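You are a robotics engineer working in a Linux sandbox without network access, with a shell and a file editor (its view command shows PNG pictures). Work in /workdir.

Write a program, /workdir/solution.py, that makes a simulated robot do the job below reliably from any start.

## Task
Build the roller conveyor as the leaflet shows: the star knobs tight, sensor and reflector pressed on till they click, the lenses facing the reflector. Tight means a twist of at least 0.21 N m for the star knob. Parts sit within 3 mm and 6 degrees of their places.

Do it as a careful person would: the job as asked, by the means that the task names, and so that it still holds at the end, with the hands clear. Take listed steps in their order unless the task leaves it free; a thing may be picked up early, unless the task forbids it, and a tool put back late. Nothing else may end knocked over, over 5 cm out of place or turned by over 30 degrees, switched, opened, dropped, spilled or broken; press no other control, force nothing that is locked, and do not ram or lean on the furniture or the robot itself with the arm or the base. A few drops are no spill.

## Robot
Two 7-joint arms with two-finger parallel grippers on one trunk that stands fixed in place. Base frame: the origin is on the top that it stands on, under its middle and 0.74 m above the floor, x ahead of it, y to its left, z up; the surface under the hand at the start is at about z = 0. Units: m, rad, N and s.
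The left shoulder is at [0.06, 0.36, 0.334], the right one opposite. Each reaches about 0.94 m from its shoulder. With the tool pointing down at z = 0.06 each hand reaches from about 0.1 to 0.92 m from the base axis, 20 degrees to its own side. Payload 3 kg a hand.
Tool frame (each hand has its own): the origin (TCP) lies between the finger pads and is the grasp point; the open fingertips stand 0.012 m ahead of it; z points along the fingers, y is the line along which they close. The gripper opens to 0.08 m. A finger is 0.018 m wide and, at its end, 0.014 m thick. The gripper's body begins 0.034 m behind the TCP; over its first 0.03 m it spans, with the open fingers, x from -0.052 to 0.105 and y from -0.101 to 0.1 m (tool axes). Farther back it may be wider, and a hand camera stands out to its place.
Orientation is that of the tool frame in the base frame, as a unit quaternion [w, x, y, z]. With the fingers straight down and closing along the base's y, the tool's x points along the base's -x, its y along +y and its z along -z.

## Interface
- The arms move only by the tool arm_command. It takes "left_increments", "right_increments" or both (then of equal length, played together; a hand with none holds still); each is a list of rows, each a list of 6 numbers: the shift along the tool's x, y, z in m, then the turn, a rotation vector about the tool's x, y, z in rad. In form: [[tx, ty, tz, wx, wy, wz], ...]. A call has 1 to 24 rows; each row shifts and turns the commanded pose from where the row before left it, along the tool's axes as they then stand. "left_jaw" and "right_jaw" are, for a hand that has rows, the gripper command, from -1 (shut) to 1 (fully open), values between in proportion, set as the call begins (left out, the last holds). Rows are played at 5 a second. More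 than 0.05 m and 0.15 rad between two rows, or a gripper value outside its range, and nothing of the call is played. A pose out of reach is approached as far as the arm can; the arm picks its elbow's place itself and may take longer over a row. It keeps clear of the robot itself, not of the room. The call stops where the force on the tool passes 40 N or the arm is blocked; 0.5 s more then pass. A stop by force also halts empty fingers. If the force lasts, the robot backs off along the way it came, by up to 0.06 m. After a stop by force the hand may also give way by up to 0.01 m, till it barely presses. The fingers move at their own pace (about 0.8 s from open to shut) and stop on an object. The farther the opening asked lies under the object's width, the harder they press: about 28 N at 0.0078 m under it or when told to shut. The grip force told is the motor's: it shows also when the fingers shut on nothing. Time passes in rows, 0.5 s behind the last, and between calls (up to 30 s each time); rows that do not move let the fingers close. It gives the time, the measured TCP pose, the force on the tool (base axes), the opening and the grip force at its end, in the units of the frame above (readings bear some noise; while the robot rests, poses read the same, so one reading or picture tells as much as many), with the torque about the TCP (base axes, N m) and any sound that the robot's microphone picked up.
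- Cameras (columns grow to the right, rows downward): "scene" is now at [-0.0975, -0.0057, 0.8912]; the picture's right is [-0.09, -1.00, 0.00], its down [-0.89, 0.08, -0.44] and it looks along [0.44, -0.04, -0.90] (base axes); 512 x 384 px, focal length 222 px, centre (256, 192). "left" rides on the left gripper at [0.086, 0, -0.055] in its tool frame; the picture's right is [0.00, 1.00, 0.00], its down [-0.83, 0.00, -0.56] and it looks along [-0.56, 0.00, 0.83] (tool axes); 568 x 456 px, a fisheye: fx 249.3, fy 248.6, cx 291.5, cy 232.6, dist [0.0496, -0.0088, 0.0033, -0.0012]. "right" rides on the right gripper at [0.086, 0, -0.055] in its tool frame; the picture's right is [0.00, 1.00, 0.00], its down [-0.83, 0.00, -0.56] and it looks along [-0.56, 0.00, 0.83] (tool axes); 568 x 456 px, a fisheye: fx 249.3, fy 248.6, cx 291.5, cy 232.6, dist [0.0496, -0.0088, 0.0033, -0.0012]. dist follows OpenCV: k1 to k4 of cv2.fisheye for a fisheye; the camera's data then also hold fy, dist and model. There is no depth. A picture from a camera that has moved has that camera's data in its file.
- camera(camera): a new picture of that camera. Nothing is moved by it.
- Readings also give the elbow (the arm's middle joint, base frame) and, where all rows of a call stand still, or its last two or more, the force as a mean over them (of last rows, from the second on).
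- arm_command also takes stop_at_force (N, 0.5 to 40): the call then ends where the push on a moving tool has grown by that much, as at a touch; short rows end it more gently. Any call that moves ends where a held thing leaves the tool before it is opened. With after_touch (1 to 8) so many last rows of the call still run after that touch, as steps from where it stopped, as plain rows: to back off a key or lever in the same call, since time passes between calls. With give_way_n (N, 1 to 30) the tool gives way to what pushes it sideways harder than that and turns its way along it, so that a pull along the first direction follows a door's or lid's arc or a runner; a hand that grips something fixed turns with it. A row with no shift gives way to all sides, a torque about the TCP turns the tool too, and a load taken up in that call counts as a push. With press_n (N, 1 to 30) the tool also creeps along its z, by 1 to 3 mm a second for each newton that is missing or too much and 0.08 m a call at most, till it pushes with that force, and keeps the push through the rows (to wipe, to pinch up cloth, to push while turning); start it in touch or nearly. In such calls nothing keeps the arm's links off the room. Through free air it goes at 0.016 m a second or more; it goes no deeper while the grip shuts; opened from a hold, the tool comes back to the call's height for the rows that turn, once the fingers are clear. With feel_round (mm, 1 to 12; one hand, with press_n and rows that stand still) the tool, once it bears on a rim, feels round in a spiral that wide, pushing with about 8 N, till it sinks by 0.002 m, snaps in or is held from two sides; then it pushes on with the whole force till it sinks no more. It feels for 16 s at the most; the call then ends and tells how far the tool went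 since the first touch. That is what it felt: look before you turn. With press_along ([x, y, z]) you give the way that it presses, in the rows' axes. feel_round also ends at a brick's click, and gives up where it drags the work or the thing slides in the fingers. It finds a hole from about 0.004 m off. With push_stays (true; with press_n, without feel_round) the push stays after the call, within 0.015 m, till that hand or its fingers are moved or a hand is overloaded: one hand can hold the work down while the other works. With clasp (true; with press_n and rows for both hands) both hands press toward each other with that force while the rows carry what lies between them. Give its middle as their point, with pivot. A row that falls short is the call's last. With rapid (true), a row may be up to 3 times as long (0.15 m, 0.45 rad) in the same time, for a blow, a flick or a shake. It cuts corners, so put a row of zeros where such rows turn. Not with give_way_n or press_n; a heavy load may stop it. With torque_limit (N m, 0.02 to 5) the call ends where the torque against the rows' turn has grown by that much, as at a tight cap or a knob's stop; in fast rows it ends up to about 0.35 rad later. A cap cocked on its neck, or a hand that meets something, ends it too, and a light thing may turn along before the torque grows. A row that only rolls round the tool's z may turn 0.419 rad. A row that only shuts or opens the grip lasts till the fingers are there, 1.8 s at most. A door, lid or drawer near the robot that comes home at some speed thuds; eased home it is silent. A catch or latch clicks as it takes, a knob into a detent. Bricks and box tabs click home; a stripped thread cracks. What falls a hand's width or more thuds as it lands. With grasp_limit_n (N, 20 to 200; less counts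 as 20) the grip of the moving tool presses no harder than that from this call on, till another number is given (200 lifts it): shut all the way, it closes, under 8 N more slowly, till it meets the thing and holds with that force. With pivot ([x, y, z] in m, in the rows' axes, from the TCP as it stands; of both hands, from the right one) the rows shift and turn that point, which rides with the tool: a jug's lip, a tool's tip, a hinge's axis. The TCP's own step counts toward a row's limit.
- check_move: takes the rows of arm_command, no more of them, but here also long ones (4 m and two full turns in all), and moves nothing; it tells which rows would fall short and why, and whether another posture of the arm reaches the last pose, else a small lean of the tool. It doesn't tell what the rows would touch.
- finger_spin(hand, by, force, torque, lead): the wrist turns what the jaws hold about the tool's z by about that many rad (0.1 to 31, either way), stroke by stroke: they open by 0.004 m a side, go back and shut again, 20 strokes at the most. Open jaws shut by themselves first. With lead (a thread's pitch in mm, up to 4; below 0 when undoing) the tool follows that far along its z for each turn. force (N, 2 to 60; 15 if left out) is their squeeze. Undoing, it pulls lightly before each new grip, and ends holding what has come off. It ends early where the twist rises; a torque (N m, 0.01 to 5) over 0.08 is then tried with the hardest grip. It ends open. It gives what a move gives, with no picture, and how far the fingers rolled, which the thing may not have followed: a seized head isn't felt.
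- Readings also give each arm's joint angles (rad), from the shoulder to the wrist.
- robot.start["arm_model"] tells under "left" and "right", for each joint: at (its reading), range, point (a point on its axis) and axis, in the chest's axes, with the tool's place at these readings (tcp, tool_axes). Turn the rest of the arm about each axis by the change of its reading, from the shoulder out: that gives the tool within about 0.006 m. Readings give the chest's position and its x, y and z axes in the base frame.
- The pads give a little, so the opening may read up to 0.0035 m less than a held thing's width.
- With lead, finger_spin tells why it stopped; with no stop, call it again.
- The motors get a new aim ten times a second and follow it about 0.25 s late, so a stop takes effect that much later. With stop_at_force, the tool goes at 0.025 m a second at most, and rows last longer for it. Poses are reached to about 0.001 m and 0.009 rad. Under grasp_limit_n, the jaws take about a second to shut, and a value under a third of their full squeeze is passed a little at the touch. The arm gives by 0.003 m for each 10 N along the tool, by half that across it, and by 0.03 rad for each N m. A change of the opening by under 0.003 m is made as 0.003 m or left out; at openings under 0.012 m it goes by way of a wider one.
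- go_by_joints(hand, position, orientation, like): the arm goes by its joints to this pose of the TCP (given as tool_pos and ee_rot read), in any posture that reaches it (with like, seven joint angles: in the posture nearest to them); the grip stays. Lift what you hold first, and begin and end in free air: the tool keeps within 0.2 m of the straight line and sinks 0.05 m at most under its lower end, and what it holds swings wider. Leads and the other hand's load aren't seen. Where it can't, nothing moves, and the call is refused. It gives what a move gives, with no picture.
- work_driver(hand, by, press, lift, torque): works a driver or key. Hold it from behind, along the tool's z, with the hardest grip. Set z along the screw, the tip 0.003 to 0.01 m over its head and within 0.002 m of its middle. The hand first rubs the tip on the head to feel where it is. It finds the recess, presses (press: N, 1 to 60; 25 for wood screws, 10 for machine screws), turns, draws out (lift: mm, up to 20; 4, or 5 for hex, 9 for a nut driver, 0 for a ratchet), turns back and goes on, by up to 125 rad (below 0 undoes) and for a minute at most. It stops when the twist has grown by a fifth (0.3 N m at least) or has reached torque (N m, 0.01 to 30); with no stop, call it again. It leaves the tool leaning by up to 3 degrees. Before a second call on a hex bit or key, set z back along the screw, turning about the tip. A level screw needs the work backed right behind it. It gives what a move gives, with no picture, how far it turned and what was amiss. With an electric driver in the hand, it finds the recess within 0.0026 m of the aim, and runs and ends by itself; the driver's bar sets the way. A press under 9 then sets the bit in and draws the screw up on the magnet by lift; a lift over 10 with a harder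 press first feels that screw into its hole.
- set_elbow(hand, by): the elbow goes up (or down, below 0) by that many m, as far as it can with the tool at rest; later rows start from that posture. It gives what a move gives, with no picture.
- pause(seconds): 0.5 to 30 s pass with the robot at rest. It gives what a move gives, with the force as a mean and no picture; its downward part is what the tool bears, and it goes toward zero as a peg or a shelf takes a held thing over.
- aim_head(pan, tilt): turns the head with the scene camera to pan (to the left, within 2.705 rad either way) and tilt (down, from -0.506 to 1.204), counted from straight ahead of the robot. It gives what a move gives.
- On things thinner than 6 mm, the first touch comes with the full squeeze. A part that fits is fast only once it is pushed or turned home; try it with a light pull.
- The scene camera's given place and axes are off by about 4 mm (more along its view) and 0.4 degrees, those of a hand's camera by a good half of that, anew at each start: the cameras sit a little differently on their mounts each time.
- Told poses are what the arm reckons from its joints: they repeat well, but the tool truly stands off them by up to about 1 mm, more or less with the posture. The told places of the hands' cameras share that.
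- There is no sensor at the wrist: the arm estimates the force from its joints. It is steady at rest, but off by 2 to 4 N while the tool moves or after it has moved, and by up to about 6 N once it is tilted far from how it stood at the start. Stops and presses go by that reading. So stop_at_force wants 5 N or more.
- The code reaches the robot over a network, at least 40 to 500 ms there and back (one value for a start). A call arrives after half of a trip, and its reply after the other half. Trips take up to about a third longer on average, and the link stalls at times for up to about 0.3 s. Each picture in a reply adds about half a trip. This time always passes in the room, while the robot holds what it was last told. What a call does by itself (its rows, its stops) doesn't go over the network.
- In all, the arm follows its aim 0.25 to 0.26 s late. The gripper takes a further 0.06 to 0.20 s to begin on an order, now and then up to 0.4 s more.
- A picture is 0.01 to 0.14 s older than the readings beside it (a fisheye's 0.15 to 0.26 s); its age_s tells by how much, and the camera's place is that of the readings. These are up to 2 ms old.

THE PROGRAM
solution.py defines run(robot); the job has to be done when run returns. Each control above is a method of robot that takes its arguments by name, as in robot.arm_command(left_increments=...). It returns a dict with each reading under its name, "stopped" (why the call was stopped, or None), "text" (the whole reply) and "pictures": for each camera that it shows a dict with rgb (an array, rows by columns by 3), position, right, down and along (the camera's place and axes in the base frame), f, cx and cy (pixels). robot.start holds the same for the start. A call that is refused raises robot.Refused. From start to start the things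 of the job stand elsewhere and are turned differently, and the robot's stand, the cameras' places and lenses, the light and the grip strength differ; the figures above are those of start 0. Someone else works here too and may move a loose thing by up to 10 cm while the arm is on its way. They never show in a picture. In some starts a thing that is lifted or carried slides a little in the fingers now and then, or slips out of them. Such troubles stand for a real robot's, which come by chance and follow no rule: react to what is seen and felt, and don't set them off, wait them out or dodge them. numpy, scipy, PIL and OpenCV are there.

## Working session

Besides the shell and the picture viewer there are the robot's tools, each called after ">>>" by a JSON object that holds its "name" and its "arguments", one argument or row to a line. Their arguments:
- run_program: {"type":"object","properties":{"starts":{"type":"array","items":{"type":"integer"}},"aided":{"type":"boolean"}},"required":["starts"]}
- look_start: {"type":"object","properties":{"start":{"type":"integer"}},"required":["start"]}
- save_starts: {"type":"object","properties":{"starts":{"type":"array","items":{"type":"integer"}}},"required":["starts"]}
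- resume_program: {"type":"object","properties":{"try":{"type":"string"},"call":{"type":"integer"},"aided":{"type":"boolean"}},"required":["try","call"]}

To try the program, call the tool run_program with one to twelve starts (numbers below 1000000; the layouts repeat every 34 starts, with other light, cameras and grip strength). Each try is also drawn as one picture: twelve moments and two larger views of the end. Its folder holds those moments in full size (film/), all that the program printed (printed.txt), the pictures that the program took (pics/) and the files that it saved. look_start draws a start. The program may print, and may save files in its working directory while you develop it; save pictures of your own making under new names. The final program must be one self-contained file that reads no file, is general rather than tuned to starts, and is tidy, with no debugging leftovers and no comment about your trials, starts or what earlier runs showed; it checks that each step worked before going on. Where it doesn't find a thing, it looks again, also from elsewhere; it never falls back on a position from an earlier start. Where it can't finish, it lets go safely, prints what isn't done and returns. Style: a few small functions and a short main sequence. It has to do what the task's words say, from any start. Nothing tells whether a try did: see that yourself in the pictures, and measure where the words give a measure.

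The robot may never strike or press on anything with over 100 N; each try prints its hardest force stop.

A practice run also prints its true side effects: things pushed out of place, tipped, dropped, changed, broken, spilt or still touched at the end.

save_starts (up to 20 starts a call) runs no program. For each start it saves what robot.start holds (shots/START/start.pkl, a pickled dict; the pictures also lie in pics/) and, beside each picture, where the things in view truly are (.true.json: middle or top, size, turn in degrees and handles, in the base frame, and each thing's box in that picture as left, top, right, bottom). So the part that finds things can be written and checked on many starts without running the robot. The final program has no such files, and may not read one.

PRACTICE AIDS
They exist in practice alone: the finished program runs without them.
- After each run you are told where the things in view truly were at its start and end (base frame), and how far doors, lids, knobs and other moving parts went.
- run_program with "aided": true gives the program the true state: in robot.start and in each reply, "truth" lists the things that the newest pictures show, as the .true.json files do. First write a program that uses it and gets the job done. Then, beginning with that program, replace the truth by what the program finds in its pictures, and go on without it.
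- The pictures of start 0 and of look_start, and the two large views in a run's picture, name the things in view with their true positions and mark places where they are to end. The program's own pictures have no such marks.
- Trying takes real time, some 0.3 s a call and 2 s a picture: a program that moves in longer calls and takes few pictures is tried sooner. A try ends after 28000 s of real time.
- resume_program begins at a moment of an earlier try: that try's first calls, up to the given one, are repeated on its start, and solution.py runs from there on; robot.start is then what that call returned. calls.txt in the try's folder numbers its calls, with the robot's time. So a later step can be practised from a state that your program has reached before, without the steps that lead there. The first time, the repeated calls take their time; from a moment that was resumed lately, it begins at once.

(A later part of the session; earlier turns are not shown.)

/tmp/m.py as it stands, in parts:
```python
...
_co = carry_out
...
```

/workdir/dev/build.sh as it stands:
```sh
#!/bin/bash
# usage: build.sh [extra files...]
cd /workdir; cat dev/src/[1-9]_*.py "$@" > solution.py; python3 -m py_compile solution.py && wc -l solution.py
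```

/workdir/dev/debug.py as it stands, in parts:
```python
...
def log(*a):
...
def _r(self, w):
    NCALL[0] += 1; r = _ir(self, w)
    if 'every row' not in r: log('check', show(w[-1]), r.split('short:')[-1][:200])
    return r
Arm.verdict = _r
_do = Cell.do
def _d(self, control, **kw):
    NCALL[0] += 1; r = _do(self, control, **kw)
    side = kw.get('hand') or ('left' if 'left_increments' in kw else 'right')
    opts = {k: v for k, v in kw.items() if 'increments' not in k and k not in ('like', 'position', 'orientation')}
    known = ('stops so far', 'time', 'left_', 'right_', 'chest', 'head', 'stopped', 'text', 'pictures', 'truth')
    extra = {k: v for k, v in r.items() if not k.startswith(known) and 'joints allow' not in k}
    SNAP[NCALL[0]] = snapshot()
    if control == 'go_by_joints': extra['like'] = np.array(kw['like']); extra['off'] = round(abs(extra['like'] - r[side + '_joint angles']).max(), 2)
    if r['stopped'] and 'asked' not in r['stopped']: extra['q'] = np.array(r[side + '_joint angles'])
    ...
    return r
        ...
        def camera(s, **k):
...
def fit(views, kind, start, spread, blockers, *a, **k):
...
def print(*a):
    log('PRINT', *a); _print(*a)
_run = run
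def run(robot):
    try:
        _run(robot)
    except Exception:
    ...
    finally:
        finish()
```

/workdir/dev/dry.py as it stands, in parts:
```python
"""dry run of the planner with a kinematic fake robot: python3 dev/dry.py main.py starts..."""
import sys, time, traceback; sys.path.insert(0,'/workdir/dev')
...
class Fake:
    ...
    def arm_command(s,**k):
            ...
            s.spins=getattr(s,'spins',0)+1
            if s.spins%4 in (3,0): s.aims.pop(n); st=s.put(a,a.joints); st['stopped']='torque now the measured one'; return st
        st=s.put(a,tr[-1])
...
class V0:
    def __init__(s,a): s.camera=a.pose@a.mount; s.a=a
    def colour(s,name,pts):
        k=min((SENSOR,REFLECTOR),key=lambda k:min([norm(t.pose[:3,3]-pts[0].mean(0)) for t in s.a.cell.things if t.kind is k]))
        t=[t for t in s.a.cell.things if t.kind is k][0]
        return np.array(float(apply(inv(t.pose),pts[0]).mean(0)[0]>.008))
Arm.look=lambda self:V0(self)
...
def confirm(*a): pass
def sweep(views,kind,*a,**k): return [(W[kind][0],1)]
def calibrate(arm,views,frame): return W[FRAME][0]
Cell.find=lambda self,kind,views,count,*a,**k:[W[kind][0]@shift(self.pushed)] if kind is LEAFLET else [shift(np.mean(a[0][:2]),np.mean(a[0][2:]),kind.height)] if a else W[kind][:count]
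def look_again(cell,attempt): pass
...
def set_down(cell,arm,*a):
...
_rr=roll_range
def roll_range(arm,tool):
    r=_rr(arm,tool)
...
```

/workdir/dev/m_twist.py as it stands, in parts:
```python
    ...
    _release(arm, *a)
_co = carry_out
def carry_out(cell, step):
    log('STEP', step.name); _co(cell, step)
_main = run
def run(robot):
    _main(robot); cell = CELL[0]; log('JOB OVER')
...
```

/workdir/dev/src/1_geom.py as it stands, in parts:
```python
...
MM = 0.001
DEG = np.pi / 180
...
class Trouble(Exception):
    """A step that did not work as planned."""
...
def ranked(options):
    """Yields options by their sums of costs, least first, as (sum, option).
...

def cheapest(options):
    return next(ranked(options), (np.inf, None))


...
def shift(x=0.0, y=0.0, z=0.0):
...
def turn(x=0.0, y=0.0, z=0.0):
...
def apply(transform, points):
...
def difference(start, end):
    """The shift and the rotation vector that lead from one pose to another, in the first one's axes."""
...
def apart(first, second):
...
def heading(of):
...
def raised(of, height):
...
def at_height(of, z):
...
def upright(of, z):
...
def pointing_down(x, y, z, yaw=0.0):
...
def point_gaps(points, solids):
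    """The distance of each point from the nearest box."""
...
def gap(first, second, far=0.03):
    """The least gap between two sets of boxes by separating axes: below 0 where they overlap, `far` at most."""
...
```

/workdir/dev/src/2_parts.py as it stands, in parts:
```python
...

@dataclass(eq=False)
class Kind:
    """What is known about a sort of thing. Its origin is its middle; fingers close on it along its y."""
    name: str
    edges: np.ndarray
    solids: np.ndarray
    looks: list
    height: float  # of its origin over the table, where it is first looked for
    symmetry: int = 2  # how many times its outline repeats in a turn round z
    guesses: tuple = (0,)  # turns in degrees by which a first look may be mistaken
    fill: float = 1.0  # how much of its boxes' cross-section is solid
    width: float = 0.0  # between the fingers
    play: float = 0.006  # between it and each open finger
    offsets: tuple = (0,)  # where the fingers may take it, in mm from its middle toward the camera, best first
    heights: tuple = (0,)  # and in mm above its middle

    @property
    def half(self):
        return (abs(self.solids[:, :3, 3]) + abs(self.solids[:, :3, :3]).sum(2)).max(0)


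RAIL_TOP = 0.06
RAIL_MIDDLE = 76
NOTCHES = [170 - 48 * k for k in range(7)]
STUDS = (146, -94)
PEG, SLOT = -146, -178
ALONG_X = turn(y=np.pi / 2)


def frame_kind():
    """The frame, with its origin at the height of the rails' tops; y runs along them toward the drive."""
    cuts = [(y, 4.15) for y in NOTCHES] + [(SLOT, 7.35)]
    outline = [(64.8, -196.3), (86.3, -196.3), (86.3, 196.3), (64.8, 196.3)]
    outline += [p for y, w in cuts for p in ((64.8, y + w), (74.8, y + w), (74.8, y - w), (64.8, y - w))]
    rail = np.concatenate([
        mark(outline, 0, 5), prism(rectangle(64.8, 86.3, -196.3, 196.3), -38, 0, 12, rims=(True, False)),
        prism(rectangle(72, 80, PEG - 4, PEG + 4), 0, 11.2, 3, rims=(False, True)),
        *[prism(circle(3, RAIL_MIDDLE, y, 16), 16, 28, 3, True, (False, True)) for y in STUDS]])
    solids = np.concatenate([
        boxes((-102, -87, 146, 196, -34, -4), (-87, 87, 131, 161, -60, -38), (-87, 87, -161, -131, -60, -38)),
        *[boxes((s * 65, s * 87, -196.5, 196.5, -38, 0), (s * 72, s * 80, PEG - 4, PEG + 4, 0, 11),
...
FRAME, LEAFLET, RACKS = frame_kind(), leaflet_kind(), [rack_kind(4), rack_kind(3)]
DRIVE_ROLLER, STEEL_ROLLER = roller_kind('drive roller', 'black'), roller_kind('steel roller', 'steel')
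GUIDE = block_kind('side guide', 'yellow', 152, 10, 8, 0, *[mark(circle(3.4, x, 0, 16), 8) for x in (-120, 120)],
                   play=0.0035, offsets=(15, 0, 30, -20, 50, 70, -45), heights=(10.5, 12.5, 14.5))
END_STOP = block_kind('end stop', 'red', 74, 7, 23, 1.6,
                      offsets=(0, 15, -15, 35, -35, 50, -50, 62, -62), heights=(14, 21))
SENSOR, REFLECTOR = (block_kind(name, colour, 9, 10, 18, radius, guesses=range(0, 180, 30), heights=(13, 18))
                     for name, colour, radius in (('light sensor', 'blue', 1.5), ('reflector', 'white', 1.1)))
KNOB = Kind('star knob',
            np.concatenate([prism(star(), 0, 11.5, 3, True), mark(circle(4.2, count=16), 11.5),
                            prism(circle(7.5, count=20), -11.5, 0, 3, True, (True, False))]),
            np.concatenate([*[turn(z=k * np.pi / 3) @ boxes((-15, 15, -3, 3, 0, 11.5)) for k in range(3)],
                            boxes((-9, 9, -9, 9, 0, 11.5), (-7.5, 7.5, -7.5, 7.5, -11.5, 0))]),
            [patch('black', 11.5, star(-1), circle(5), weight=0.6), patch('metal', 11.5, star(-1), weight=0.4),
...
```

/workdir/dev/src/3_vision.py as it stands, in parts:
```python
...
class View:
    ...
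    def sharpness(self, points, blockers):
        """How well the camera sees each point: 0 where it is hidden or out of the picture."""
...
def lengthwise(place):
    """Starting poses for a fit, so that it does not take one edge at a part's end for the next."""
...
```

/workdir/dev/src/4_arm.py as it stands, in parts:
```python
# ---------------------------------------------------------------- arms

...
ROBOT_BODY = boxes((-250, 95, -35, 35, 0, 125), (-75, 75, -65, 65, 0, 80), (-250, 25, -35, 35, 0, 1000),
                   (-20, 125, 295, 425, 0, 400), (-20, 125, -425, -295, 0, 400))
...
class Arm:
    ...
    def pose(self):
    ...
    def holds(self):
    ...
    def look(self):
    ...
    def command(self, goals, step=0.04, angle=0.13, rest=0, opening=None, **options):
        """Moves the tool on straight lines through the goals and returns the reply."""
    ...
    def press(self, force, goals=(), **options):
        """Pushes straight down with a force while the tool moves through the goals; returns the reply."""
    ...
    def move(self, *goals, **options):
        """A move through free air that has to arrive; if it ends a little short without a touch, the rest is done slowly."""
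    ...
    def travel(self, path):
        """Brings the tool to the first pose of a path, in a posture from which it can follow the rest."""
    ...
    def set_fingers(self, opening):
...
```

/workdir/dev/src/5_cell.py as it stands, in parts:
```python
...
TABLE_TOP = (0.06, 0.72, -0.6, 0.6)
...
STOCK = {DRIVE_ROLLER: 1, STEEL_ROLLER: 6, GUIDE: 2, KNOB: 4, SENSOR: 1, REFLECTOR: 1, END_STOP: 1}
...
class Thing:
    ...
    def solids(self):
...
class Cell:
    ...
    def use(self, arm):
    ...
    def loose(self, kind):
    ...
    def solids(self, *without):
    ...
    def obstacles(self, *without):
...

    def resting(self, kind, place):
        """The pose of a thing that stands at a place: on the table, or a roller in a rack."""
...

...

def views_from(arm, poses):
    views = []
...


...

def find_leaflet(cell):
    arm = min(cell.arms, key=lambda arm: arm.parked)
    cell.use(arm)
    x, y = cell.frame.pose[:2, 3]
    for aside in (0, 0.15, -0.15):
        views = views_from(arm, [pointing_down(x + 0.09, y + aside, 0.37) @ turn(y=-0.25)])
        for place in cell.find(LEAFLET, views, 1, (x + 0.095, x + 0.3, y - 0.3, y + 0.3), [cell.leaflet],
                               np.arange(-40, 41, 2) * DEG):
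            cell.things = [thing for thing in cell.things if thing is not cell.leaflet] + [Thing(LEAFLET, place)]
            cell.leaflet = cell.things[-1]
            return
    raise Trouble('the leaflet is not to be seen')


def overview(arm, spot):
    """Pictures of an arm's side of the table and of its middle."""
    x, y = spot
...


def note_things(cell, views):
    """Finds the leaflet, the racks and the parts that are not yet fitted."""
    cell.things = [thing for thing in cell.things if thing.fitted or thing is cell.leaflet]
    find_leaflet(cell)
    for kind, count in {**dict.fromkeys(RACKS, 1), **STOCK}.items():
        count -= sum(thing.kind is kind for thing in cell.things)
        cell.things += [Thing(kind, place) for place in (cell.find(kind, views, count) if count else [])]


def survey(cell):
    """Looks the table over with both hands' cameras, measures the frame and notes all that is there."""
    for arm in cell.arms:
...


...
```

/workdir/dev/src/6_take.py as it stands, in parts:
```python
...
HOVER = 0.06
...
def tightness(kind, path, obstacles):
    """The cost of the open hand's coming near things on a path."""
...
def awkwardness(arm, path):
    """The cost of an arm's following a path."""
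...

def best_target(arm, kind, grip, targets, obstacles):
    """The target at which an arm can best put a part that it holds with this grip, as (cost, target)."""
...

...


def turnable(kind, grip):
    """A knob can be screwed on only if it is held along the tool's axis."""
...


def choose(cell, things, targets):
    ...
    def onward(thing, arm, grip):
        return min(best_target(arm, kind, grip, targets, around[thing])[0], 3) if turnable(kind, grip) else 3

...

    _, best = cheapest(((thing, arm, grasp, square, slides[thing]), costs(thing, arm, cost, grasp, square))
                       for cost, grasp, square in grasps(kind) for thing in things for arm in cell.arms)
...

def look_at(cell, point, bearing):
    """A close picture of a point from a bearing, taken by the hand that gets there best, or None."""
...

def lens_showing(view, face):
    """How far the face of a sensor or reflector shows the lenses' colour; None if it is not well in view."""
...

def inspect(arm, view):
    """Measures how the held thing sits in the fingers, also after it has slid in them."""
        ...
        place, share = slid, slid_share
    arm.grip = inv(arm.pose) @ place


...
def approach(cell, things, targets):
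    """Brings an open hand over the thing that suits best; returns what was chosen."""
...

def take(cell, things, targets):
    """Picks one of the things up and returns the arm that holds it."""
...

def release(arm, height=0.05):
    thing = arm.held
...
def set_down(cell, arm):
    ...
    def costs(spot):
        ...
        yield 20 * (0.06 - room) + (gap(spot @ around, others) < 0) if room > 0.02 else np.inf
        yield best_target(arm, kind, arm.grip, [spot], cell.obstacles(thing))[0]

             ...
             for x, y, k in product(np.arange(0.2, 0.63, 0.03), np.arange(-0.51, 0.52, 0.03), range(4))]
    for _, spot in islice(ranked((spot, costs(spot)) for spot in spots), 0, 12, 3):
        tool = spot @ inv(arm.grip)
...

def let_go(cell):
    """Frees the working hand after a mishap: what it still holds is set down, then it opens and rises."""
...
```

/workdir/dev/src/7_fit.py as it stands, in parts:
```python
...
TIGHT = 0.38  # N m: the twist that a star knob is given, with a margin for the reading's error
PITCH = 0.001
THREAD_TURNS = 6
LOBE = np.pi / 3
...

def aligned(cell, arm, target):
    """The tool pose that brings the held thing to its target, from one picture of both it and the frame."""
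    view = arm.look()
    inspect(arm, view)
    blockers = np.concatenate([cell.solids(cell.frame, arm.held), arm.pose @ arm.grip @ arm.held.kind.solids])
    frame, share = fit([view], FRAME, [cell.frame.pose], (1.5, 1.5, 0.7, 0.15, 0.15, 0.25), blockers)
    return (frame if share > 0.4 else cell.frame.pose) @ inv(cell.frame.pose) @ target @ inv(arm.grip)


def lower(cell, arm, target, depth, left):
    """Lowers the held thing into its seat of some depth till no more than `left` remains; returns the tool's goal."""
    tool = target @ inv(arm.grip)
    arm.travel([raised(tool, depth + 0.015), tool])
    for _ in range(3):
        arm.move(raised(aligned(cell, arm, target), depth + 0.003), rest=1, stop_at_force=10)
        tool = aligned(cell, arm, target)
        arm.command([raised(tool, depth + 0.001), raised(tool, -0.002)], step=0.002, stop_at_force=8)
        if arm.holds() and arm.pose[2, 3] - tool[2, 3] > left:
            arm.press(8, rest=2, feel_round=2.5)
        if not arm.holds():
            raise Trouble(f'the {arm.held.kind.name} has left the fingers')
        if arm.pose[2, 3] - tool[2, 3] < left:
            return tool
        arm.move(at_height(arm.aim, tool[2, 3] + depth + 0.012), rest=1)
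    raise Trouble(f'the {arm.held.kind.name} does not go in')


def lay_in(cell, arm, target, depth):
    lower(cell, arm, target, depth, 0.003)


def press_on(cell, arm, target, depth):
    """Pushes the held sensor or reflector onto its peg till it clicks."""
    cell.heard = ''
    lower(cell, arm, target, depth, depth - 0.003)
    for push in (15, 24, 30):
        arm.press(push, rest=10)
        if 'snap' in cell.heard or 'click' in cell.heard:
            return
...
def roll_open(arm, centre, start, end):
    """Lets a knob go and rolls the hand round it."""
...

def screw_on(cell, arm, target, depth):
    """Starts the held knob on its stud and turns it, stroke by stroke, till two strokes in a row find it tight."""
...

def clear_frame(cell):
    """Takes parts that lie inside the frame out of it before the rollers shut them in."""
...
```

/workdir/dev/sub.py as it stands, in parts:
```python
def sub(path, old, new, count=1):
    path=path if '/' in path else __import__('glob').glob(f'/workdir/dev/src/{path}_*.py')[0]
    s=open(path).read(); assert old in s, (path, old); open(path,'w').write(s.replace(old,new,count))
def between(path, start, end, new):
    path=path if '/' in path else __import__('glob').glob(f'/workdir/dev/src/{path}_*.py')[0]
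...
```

```bash
cd /workdir && PYTHONPATH=dev python3 - <<'E'
from sub import *
# 5: resting, find with remembered places
between('5','    def resting','def views_from','''    def lacking(self, kind):
        """How many things of a kind are not accounted for."""
        return STOCK.get(kind, 1) - sum(thing.kind is kind for thing in self.things)

    def resting(self, kind, place):
        """The pose of a thing that stands at a place: on the frame, in a rack or on the table."""
        if place[2, 3] > kind.half[2] + 0.025:
            return place
        racked = any(thing.kind in RACKS and point_gaps(place[:3, 3], thing.solids) < 0.02 for thing in self.things)
        return upright(place, kind.height if racked else kind.half[2])

    def find(self, kind, views, count, known=(), area=TABLE_TOP, yaws=None):
        """The poses of up to so many things of a kind that are not yet noted, the surest first.

        Poses at which such things were known to be count as surer than others.
        """
        screens = [thing.solids @ np.diag([1.06, 1.06, 1.06, 1]) for thing in self.things if thing.fitted or thing.kind is LEAFLET]
        taken = self.solids(*[thing for thing in self.things if thing.kind in RACKS and 'roller' in kind.name])
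        starts = sweep(views, kind, area, np.concatenate([ROBOT_BODY, *screens]), 2 * count + 4, yaws)
        results, found, doubt = [], [], 4 + 30 * kind.half[1]
        for start, score in [(place, 1.2) for place in known] + starts:
            if score > 0.7 and gap(start @ kind.solids, taken) > -9 * MM:
                place, share = fit(views, kind, [start @ turn(z=guess * DEG) for guess in kind.guesses],
                                   (doubt, doubt, 1, 0.3, 0.3, 5), self.solids(), (doubt, 0.7 * doubt, 4, 3, 2, 1.5))
                results.append((score + 2 * share, share, place))
        for _, share, place in sorted(results, key=lambda result: -result[0]):
            if share > 0.35 and len(found) < count and gap(place @ kind.solids, taken) > -5 * MM:
                found.append(place)
                taken = np.concatenate([taken, place @ kind.solids])
        return found


''')
between('5','def find_leaflet','def overview','''def find_leaflet(cell):
    arm = min(cell.arms, key=lambda arm: arm.parked)
    cell.use(arm)
    x, y = cell.frame.pose[:2, 3]
    for aside in (0, 0.15, -0.15):
        views = views_from(arm, [pointing_down(x + 0.09, y + aside, 0.37) @ turn(y=-0.25)])
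        before, cell.things = cell.things, [thing for thing in cell.things if thing is not cell.leaflet]
        for place in cell.find(LEAFLET, views, 1, (), (x + 0.095, x + 0.3, y - 0.3, y + 0.3), np.arange(-40, 41, 2) * DEG):
            cell.leaflet = Thing(LEAFLET, place)
            cell.things.append(cell.leaflet)
            return
        cell.things = before
    raise Trouble('the leaflet is not to be seen')


''')
between('5','def note_things','def survey','''def note_things(cell, views):
    """Finds the leaflet, the racks and the parts that are not yet fitted."""
    find_leaflet(cell)
    before, cell.things = cell.things, [thing for thing in cell.things if thing.fitted or thing is cell.leaflet]
    for kind in [*RACKS, *STOCK]:
        known = [thing.pose for thing in before if thing.kind is kind and thing.pose[2, 3] < 0.03]
        if cell.lacking(kind):
            cell.things += [Thing(kind, place) for place in cell.find(kind, views, cell.lacking(kind), known)]


''')
# 6
between('6','def best_target','def turnable','''def rank_targets(arm, kind, grip, targets, obstacles):
    """The targets at which an arm can put a part that it holds with this grip, as (cost, target), the best first."""
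    def costs(tool):
        yield 0.2 * abs(heading(tool @ turn(y=np.pi)))
        yield tightness(kind, [raised(tool, 0.05), tool], obstacles)
        yield awkwardness(arm, [raised(tool, 0.04), tool])

    return ranked((target, costs(target @ inv(grip))) for target in targets)


''')
sub('6',"return min(best_target(arm, kind, grip, targets, around[thing])[0], 3) if turnable(kind, grip) else 3",
 "return min(least(rank_targets(arm, kind, grip, targets, around[thing])), 3) if turnable(kind, grip) else 3")
between('6',"    _, best = cheapest(((thing","def look_at","""    options = ranked(((thing, arm, grasp, square, slides[thing]), costs(thing, arm, cost, grasp, square))
                     for cost, grasp, square in grasps(kind) for thing in things for arm in cell.arms)
    return next((option for _, option in options), None)


""")
between('1','def cheapest','# ------','''def least(ranking):
    return next((total for total, _ in ranking), np.inf)


''')
between('6','def lens_showing','def inspect','''def possible_fronts(cell, thing, view):
    """The quarter turns that may bring a part's x to its front, where the lenses are. The reflector has two fronts."""
    count = 4 if thing.kind is SENSOR else 2
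    fronts, lenses = set(range(count)), np.mgrid[10:11, -2:3:2, 1:13:1.5].reshape(3, -1).T * MM
    for k in range(4):
        face = thing.pose @ turn(z=k * np.pi / 2)
        eye, points = apply(inv(face), view.camera[:3, 3]), apply(face, lenses)
        if eye[0] > 0.25 * norm(eye) and view.sharpness(points, cell.solids(thing)).all():
            fronts = fronts & {k % count} if view.colour('lens', points[None]).mean() > 0.3 else fronts - {k % count}
    return fronts


def find_front(cell, thing):
    """Looks at a sensor or reflector from round about and turns its pose so that x points out of its front."""
    views, fronts = [], {0, 1, 2, 3}
    for view in filter(None, (look_at(cell, thing.pose[:3, 3], np.pi + aside) for aside in (0, 1, -1, 2, -2, 3))):
        views.append(view)
        confirm(cell, thing, [view], 3)
        fronts &= possible_fronts(cell, thing, view)
        if len(fronts) < 2:
            break
    if len(fronts) not in (1, 2):
        raise Trouble(f'the front of the {thing.kind.name} is not to be seen')
    faces = [thing.pose @ turn(z=k * np.pi / 2) for k in fronts]
    thing.pose = fit(views, thing.kind, faces, (1, 1, 0.5, 0.5, 0.5, 2), cell.solids(thing))[0]
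    if thing.kind is REFLECTOR and (inv(cell.frame.pose) @ thing.pose)[0, 0] < 0:
        thing.pose = thing.pose @ turn(z=np.pi)


''')
sub('6','''    arm.grip = inv(arm.pose) @ place
''','''    arm.held.pose, arm.grip = place, inv(arm.pose) @ place
''')
between('6','def take(','def release','''def grasp_one(cell, things, targets):
    """Shuts a hand on one of the things; returns the arm and the way by which to lift."""
    thing, arm, grasp, square, slide = approach(cell, things, targets)
    views = [arm.look()]
    confirm(cell, thing, views, 3)
    depth = thing.kind.half[2] - grasp[2, 3] + 0.012
    arm.move(raised(thing.pose @ grasp, depth + 0.012), rest=1)
    views.append(arm.look())
    confirm(cell, thing, views[1:], 1.5)
    confirm(cell, thing, views, 1)
    tool = thing.pose @ grasp
    arm.command([raised(tool, depth + 0.004), tool], stop_at_force=12)
    if apart(arm.pose, tool) > 3 * MM:
        arm.shunned.append(raised(tool, HOVER))
        raise Trouble(f'the fingers do not get round the {thing.kind.name}')
    arm.set_fingers(0)
    arm.held, arm.grip = thing, inv(square)
    if not arm.holds():
        raise Trouble(f'the fingers missed the {thing.kind.name}')
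    return arm, [slide @ tool, raised(slide @ tool, 0.05)]


def take(cell, things, targets):
    """Picks one of the things up and returns the arm that holds it."""
    arm, lift = grasp_one(cell, things, targets)
    arm.move(*lift, rest=1)
    inspect(arm, arm.look())
    return arm


def carry(arm, ranking, height):
    """Brings the held thing to a height over the first target to which there is a way; returns that target."""
    for _, target in ranking:
        tool = target @ inv(arm.grip)
        with suppress(NoWay):
            arm.travel([raised(tool, height), tool])
            return target
    return None


''')
sub('6',"yield best_target(arm, kind, arm.grip, [spot], cell.obstacles(thing))[0]","yield least(rank_targets(arm, kind, arm.grip, [spot], cell.obstacles(thing)))")
between('6',"    for _, spot in islice(ranked((spot","def let_go",'''    spot = carry(arm, islice(ranked((spot, costs(spot)) for spot in spots), 0, 12, 3), 0.04)
    if spot is None:
        raise Trouble(f'there is no free spot for the {kind.name}')
    arm.move(raised(spot @ inv(arm.grip), 0.008))
    arm.command([raised(spot @ inv(arm.grip), -1.5 * MM)], step=0.002, stop_at_force=6)
    release(arm)
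    thing.pose = upright(thing.pose, kind.half[2])


def fetch(cell, things, targets, height):
    """Brings one of the things to a height over one of the targets, if need be with a new grip; returns arm and target."""
    kind = things[0].kind
    for _ in range(3):
        if kind in (SENSOR, REFLECTOR):
            find_front(cell, things[0])
        arm = take(cell, things, targets)
        things = [arm.held]
        if turnable(kind, arm.grip):
            target = carry(arm, rank_targets(arm, kind, arm.grip, targets, cell.obstacles(arm.held)), height)
            if target is not None:
                return arm, target
        set_down(cell, arm)
    raise Trouble(f'no grip on the {kind.name} suits its place')


''')
# 7
between('7','def aligned','def roll_range','''def aligned(cell, arm, target):
    """Where the held thing's target lies for this arm, from one picture of both the thing and the frame."""
    view = arm.look()
    inspect(arm, view)
    frame, share = fit([view], FRAME, [cell.frame.pose], (1.5, 1.5, 0.7, 0.15, 0.15, 0.25), cell.solids(cell.frame))
    return frame @ inv(cell.frame.pose) @ target if share > 0.4 else target


def lower(cell, arm, target, depth, left):
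    """Lowers the held thing into its seat of some depth till no more than `left` remains; returns the seat."""
    for _ in range(3):
        arm.move(raised(aligned(cell, arm, target) @ inv(arm.grip), depth + 0.003), rest=1, stop_at_force=10)
        seat = aligned(cell, arm, target)
        tool = seat @ inv(arm.grip)
        arm.command([raised(tool, depth + 0.001), raised(tool, -0.002)], step=0.002, stop_at_force=8)
        if arm.holds() and arm.pose[2, 3] - tool[2, 3] > left:
            arm.press(8, rest=2, feel_round=2.5)
        if not arm.holds():
            raise Trouble(f'the {arm.held.kind.name} has left the fingers')
        if arm.pose[2, 3] - tool[2, 3] < left:
            return seat
        arm.move(at_height(arm.aim, tool[2, 3] + depth + 0.012), rest=1)
    raise Trouble(f'the {arm.held.kind.name} does not go in')


def press_on(cell, arm, seat):
    """Pushes the sensor or reflector down on its peg till it clicks, if it faces the right way."""
    arm.held.pose = seat
    if 0 not in possible_fronts(cell, arm.held, arm.look()):
        raise Trouble(f'the {arm.held.kind.name} faces the wrong way')
    for push in (15, 24, 30):
        arm.press(push, rest=10)
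        if 'snap' in cell.heard or 'click' in cell.heard:
            return
    raise Trouble(f'the {arm.held.kind.name} does not click')


''')
between('7','def screw_on','def clear_frame','''def screw_on(cell, arm, seat):
    """Turns a knob that is started on its stud, stroke by stroke, till three strokes in a row find it tight."""
    centre = pointing_down(*seat[:2, 3], seat[2, 3] + 0.011, heading(seat @ inv(arm.grip) @ turn(y=np.pi)))
    back, on = roll_range(arm, centre)
    turned, stops, end = 0.0, 0, 0.0
    while stops < 3:
        if turned > THREAD_TURNS + 4:
            raise Trouble('the star knob does not get tight')
        start = end - LOBE * np.floor((end - back + 0.1) / LOBE)
        roll_open(arm, raised(centre, PITCH * max(THREAD_TURNS - turned, 0)), end, start)
        arm.set_fingers(0)
        if not arm.holds():
            raise Trouble('the star knob has left its stud')
        before, goals = arm.pose, [arm.aim @ turn(z=share * (on - start)) for share in (0.5, 1)]
        stroke = partial(arm.press, 6) if turned < 1 else arm.command
        stopped = stroke(goals, angle=0.08 if stops else 0.4, torque_limit=TIGHT)['stopped']
        angle = (difference(before, arm.pose)[5] + 0.5) % (2 * np.pi) - 0.5
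        if angle > 2:
            centre[:2, 3] = (before + arm.pose)[:2, 3] / 2
        stops = 1 + stops * (angle < 0.4) if stopped else 0
        end, turned = start + angle, turned + max(angle, 0.1) / (2 * np.pi)
    roll_open(arm, centre, end, end - LOBE * round(end / LOBE))
    arm.grip = inv(centre) @ raised(centre, -0.011) @ turn(y=np.pi)


def in_place(thing, target):
    return apart(thing.pose, target) < 2.8 * MM and thing.pose[2, 2] > np.cos(4 * DEG)


def sits(cell, thing, target, views):
    """Tells whether a thing that was let go shows in its place, and notes where it is."""
    kind, blockers = thing.kind, cell.solids(thing)
    expected = shift(*target[:3, 3]) @ turn(z=heading(thing.pose))
    place, share = fit(views, kind, lengthwise(expected), (1, 1, 0.3, 0.2, 0.2, 1), blockers)
    astray, astray_share = fit(views, kind, [thing.pose, raised(thing.pose, 0.006)], (3, 3, 4, 4, 4, 4), blockers,
                               (12, 8, 6, 4, 3, 2, 1.5))
    thing.pose = astray if astray_share > share + 0.12 else place
    return max(share, astray_share) > 0.35 and in_place(thing, target)


def check_seat(cell, arm, thing, target):
    """Looks whether a thing sits in its place, in doubt also from another side."""
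    views = [arm.look()]
    if not sits(cell, thing, target, views):
        bearing = np.arctan2(*(views[0].camera - target)[1::-1, 3]) + 1.2
        views += filter(None, [look_at(cell, target[:3, 3], bearing)])
        if not sits(cell, thing, target, views):
            raise Trouble(f'the {thing.kind.name} does not sit in its place')
    thing.fitted = True


def left_behind(cell, kind, target, depth):
    """The part that an earlier attempt has left in or on its seat, if there is one."""
    views = [*filter(None, (look_at(cell, target[:3, 3], bearing) for bearing in (2.5, -2.5)))]
    starts = [raised(target, height) @ turn(z=guess * DEG)
              for height in np.linspace(0, depth, 4) for guess in (kind.guesses if kind is KNOB else [0])]
    place, share = fit(views, kind, starts, (2, 2, 2, 2, 2, 5), cell.solids(), (8, 6, 4, 3, 2, 1.5))
    colour, _, top = kind.looks[0]
    if share > 0.42 and max(view.colour(colour, apply(place, top)[None]).mean() for view in views) > 0.5:
        cell.things.append(Thing(kind, place))
        return cell.things[-1]
    return None


''')
between('8','@dataclass','def run(','''@dataclass
class Step:
    name: str
    kind: Kind
    place: tuple  # x, y, z in mm and the turn in degrees, in the frame's axes
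    depth: float  # of its seat
    left: float = 0.003  # of that depth, at most, when the part is laid in
    fasten: callable = None
    prepare: callable = None

    def targets(self, frame):
        ways = 1 if self.fasten is press_on else self.kind.symmetry
        return [frame @ shift(*np.array(self.place[:3]) * MM) @ turn(z=(self.place[3] + 360 * k / ways) * DEG)
                for k in range(ways)]


STEPS = [
    Step('drive roller', DRIVE_ROLLER, (0, NOTCHES[0], -8.5, 0), 0.012, prepare=clear_frame),
    *[Step(f'steel roller {k}', STEEL_ROLLER, (0, NOTCHES[k], -8.5, 0), 0.012, prepare=clear_frame) for k in range(1, 7)],
    Step('far side guide', GUIDE, (RAIL_MIDDLE, 26, 8, 90), 0.028, prepare=make_room),
    Step('near side guide', GUIDE, (-RAIL_MIDDLE, 26, 8, 90), 0.028),
    *[Step(f'star knob {k + 1}', KNOB, (x, y, 27.5, 0), 0.012, 0.0075, screw_on)
      for k, (y, x) in enumerate(product(STUDS, (RAIL_MIDDLE, -RAIL_MIDDLE)))],
    Step('light sensor', SENSOR, (RAIL_MIDDLE, PEG, 18, 180), 0.011, 0.008, press_on),
    Step('reflector', REFLECTOR, (-RAIL_MIDDLE, PEG, 18, 0), 0.011, 0.008, press_on),
    Step('end stop', END_STOP, (0, SLOT, -1, 0), 0.024)]


def put_in(cell, step, things):
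    """Fetches one of the things and lowers it into its seat; returns the arm and the seat."""
    if step.prepare:
        step.prepare(cell)
    if not things:
        raise Trouble(f'no loose {step.kind.name} is to be seen')
    arm, target = fetch(cell, things, step.targets(cell.frame.pose), step.depth + 0.015)
    cell.heard = ''
    return arm, lower(cell, arm, target, step.depth, step.left)


def carry_out(cell, step, again):
    """Fits a part, or after a mishap goes on with the one that was left at its place."""
    target = step.targets(cell.frame.pose)[0]
    found = again and cell.lacking(step.kind) and left_behind(cell, step.kind, target, step.depth)
    if found and step.kind is KNOB:
        arm, seat = grasp_one(cell, [found], [])[0], upright(found.pose, target[2, 3])
    elif found and in_place(found, target):
        found.fitted = True
        return
    else:
        arm, seat = put_in(cell, step, [found] if found else cell.loose(step.kind))
    thing = arm.held
    if step.fasten:
        step.fasten(cell, arm, seat)
    release(arm)
    check_seat(cell, arm, thing, seat)


def install(cell, step):
    """Carries a step out; after a mishap it lets go, looks the table over and tries again."""
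    for attempt in range(5):
        try:
            if attempt:
                look_again(cell, attempt)
            return carry_out(cell, step, attempt > 0)
        except Trouble as trouble:
            print(f'{step.name}: {trouble}')
            let_go(cell)
    raise Trouble(f'gave up on the {step.name}')


''')
s=open('dev/debug.py').read()
s=s.replace("    NCALL[0] += 1; r = _do(self, control, **kw)\n","    NCALL[0] += 1\n    try: r = _do(self, control, **kw)\n    except NoWay as e: log('REFUSED', str(e)[:260], np.array(kw.get('position', [])), np.array(kw.get('like', []))); raise\n")
s=s.replace("_run = run\n","_co = carry_out\ndef carry_out(cell, step, again):\n    log('STEP', step.name); _co(cell, step, again)\n_run = run\n")
s=s.replace("if k not in ('like'","if k not in ('like'").replace("k not in ('like', 'position', 'orientation')","k not in ('like', 'position', 'orientation', 'press_along', 'hand')").replace("extra['off'] = round(abs(extra['like'] - r[side + '_joint angles']).max(), 2)","extra['off'] = float(round(abs(extra['like'] - r[side + '_joint angles']).max(), 2))").replace("and 'joints allow' not in k}","and 'joints allow' not in k and k != 'stops so far'}")
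open('dev/debug.py','w').write(s)
s=open('dev/dry.py').read()
s=s.replace("if s.spins%4 in (3,0)","if s.spins%5 in (3,4,0)")
s=s.replace("if kind is LEAFLET else [shift(np.mean(a[0][:2]),np.mean(a[0][2:]),kind.height)] if a else W[kind][:count]","if kind is LEAFLET else W[kind][:count]")
s=s.replace("    def colour(s,name,pts):","    def sharpness(s,p,b): return np.ones(len(p))\n    def colour(s,name,pts):")
s=s.replace("float(apply(inv(t.pose),pts[0]).mean(0)[0]>.008)","float((abs if k is REFLECTOR else float)(apply(inv(t.pose),pts[0]).mean(0)[0])>.008)")
open('dev/dry.py','w').write(s)
E
grep -n "cheapest\|best_target\|lens_showing\|lay_in" dev/src/*.py dev/dry.py; dev/build.sh dev/debug.py; (OMP_NUM_THREADS=1 timeout 560 python3 dev/dry.py - 27 0 4 9 13 > /tmp/d1.txt 2>&1 &  OMP_NUM_THREADS=1 timeout 560 python3 dev/dry.py - 1 2 3 5 6 > /tmp/d2.txt 2>&1; wait; cat /tmp/d1.txt /tmp/d2.txt | cut -c1-330)
```

```text
1672 solution.py
27 ok sim786s real109s calls385 push0 roller[513 295] l yaw84 tilt[0 0] off[0. 4.] slide[0 0] room2.0 1s | nochoice light sensor 1s | stop[ 228 -376] r yaw-86 tilt[-6 65] off[-39.  23.] slide[0 0] room12.5 5s | stop[ 228 -376] r yaw-86 tilt[-6 65] off[-39.  23.] slide[0 0] room12.5 4s | setdown[ 320 -420] | sensor[ 183 -384] r y
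0 ok sim674s real112s calls334 push0 knob[315 162] l yaw120 tilt[0 0] off[ 0. 20.] slide[0 0] room4.6 23s | knob[ 282 -390] l yaw-173 tilt[0 0] off[ 0. 10.] slide[0 0] room9.5 29s | knob[ 330 -260] l yaw-120 tilt[0 0] off[ 0. 17.] slide[-14 -14] room1.1 14s | reflector[176 260] r yaw-10 tilt[ 0 45] off[ 3. 21.] slide[0 0] room21
4 ok sim663s real71s calls332 push0 setdown[590 480]
9 ok sim727s real77s calls356 push25 setdown[620 300] | sensor[ 279 -443] r yaw-36 tilt[ 0 45] off[-3. 21.] slide[0 0] room24.0 2s | reflector[188 271] r yaw-30 tilt[ 0 45] off[ 3. 21.] slide[0 0] room24.0 1s
13 ok sim698s real56s calls333 push15 reflector[250 409] l yaw-18 tilt[ 0 45] off[ 3. 21.] slide[0 0] room24.0 2s
1 ok sim701s real101s calls347 push0 knob[234 355] r yaw160 tilt[0 0] off[ 0. 10.] slide[0 0] room9.5 22s | sensor[ 192 -267] r yaw-36 tilt[-12  55] off[-3. 15.] slide[0 0] room8.9 1s | setdown[ 380 -450]
2 ok sim697s real134s calls349 push0 setdown[ 410 -450] | knob[321 257] l yaw-92 tilt[  5 -20] off[ 0. 14.] slide[7 7] room4.8 36s | setdown[590 390] | knob[178 308] l yaw-0 tilt[ 0 55] off[-2. 19.] slide[0 0] room5.9 22s | setdown[590 480] | reflector[258 359] l yaw21 tilt[ 0 45] off[ 3. 21.] slide[0 0] room22.9 2s
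3 ok sim682s real89s calls338 push0 knob[195 333] l yaw23 tilt[ 0 55] off[-1. 16.] slide[0 0] room6.5 20s | setdown[380 510]
5 ok sim696s real83s calls342 push0 sensor[ 281 -403] r yaw-14 tilt[ 0 45] off[-3. 21.] slide[0 0] room22.9 1s | stop[ 206 -314] r yaw96 tilt[ 0 65] off[54. 16.] slide[0 0] room6.7 4s | setdown[ 560 -450]
6 ok sim650s real133s calls323 push0 knob[266 427] r yaw-177 tilt[-5  0] off[ 1. 10.] slide[0 0] room6.6 41s | knob[307 351] r yaw144 tilt[0 0] off[ 0. 17.] slide[ 0 10] room1.3 18s | reflector[231 512] l yaw30 tilt[ 0 45] off[ 3. 21.] slide[0 0] room24.0 1s
```

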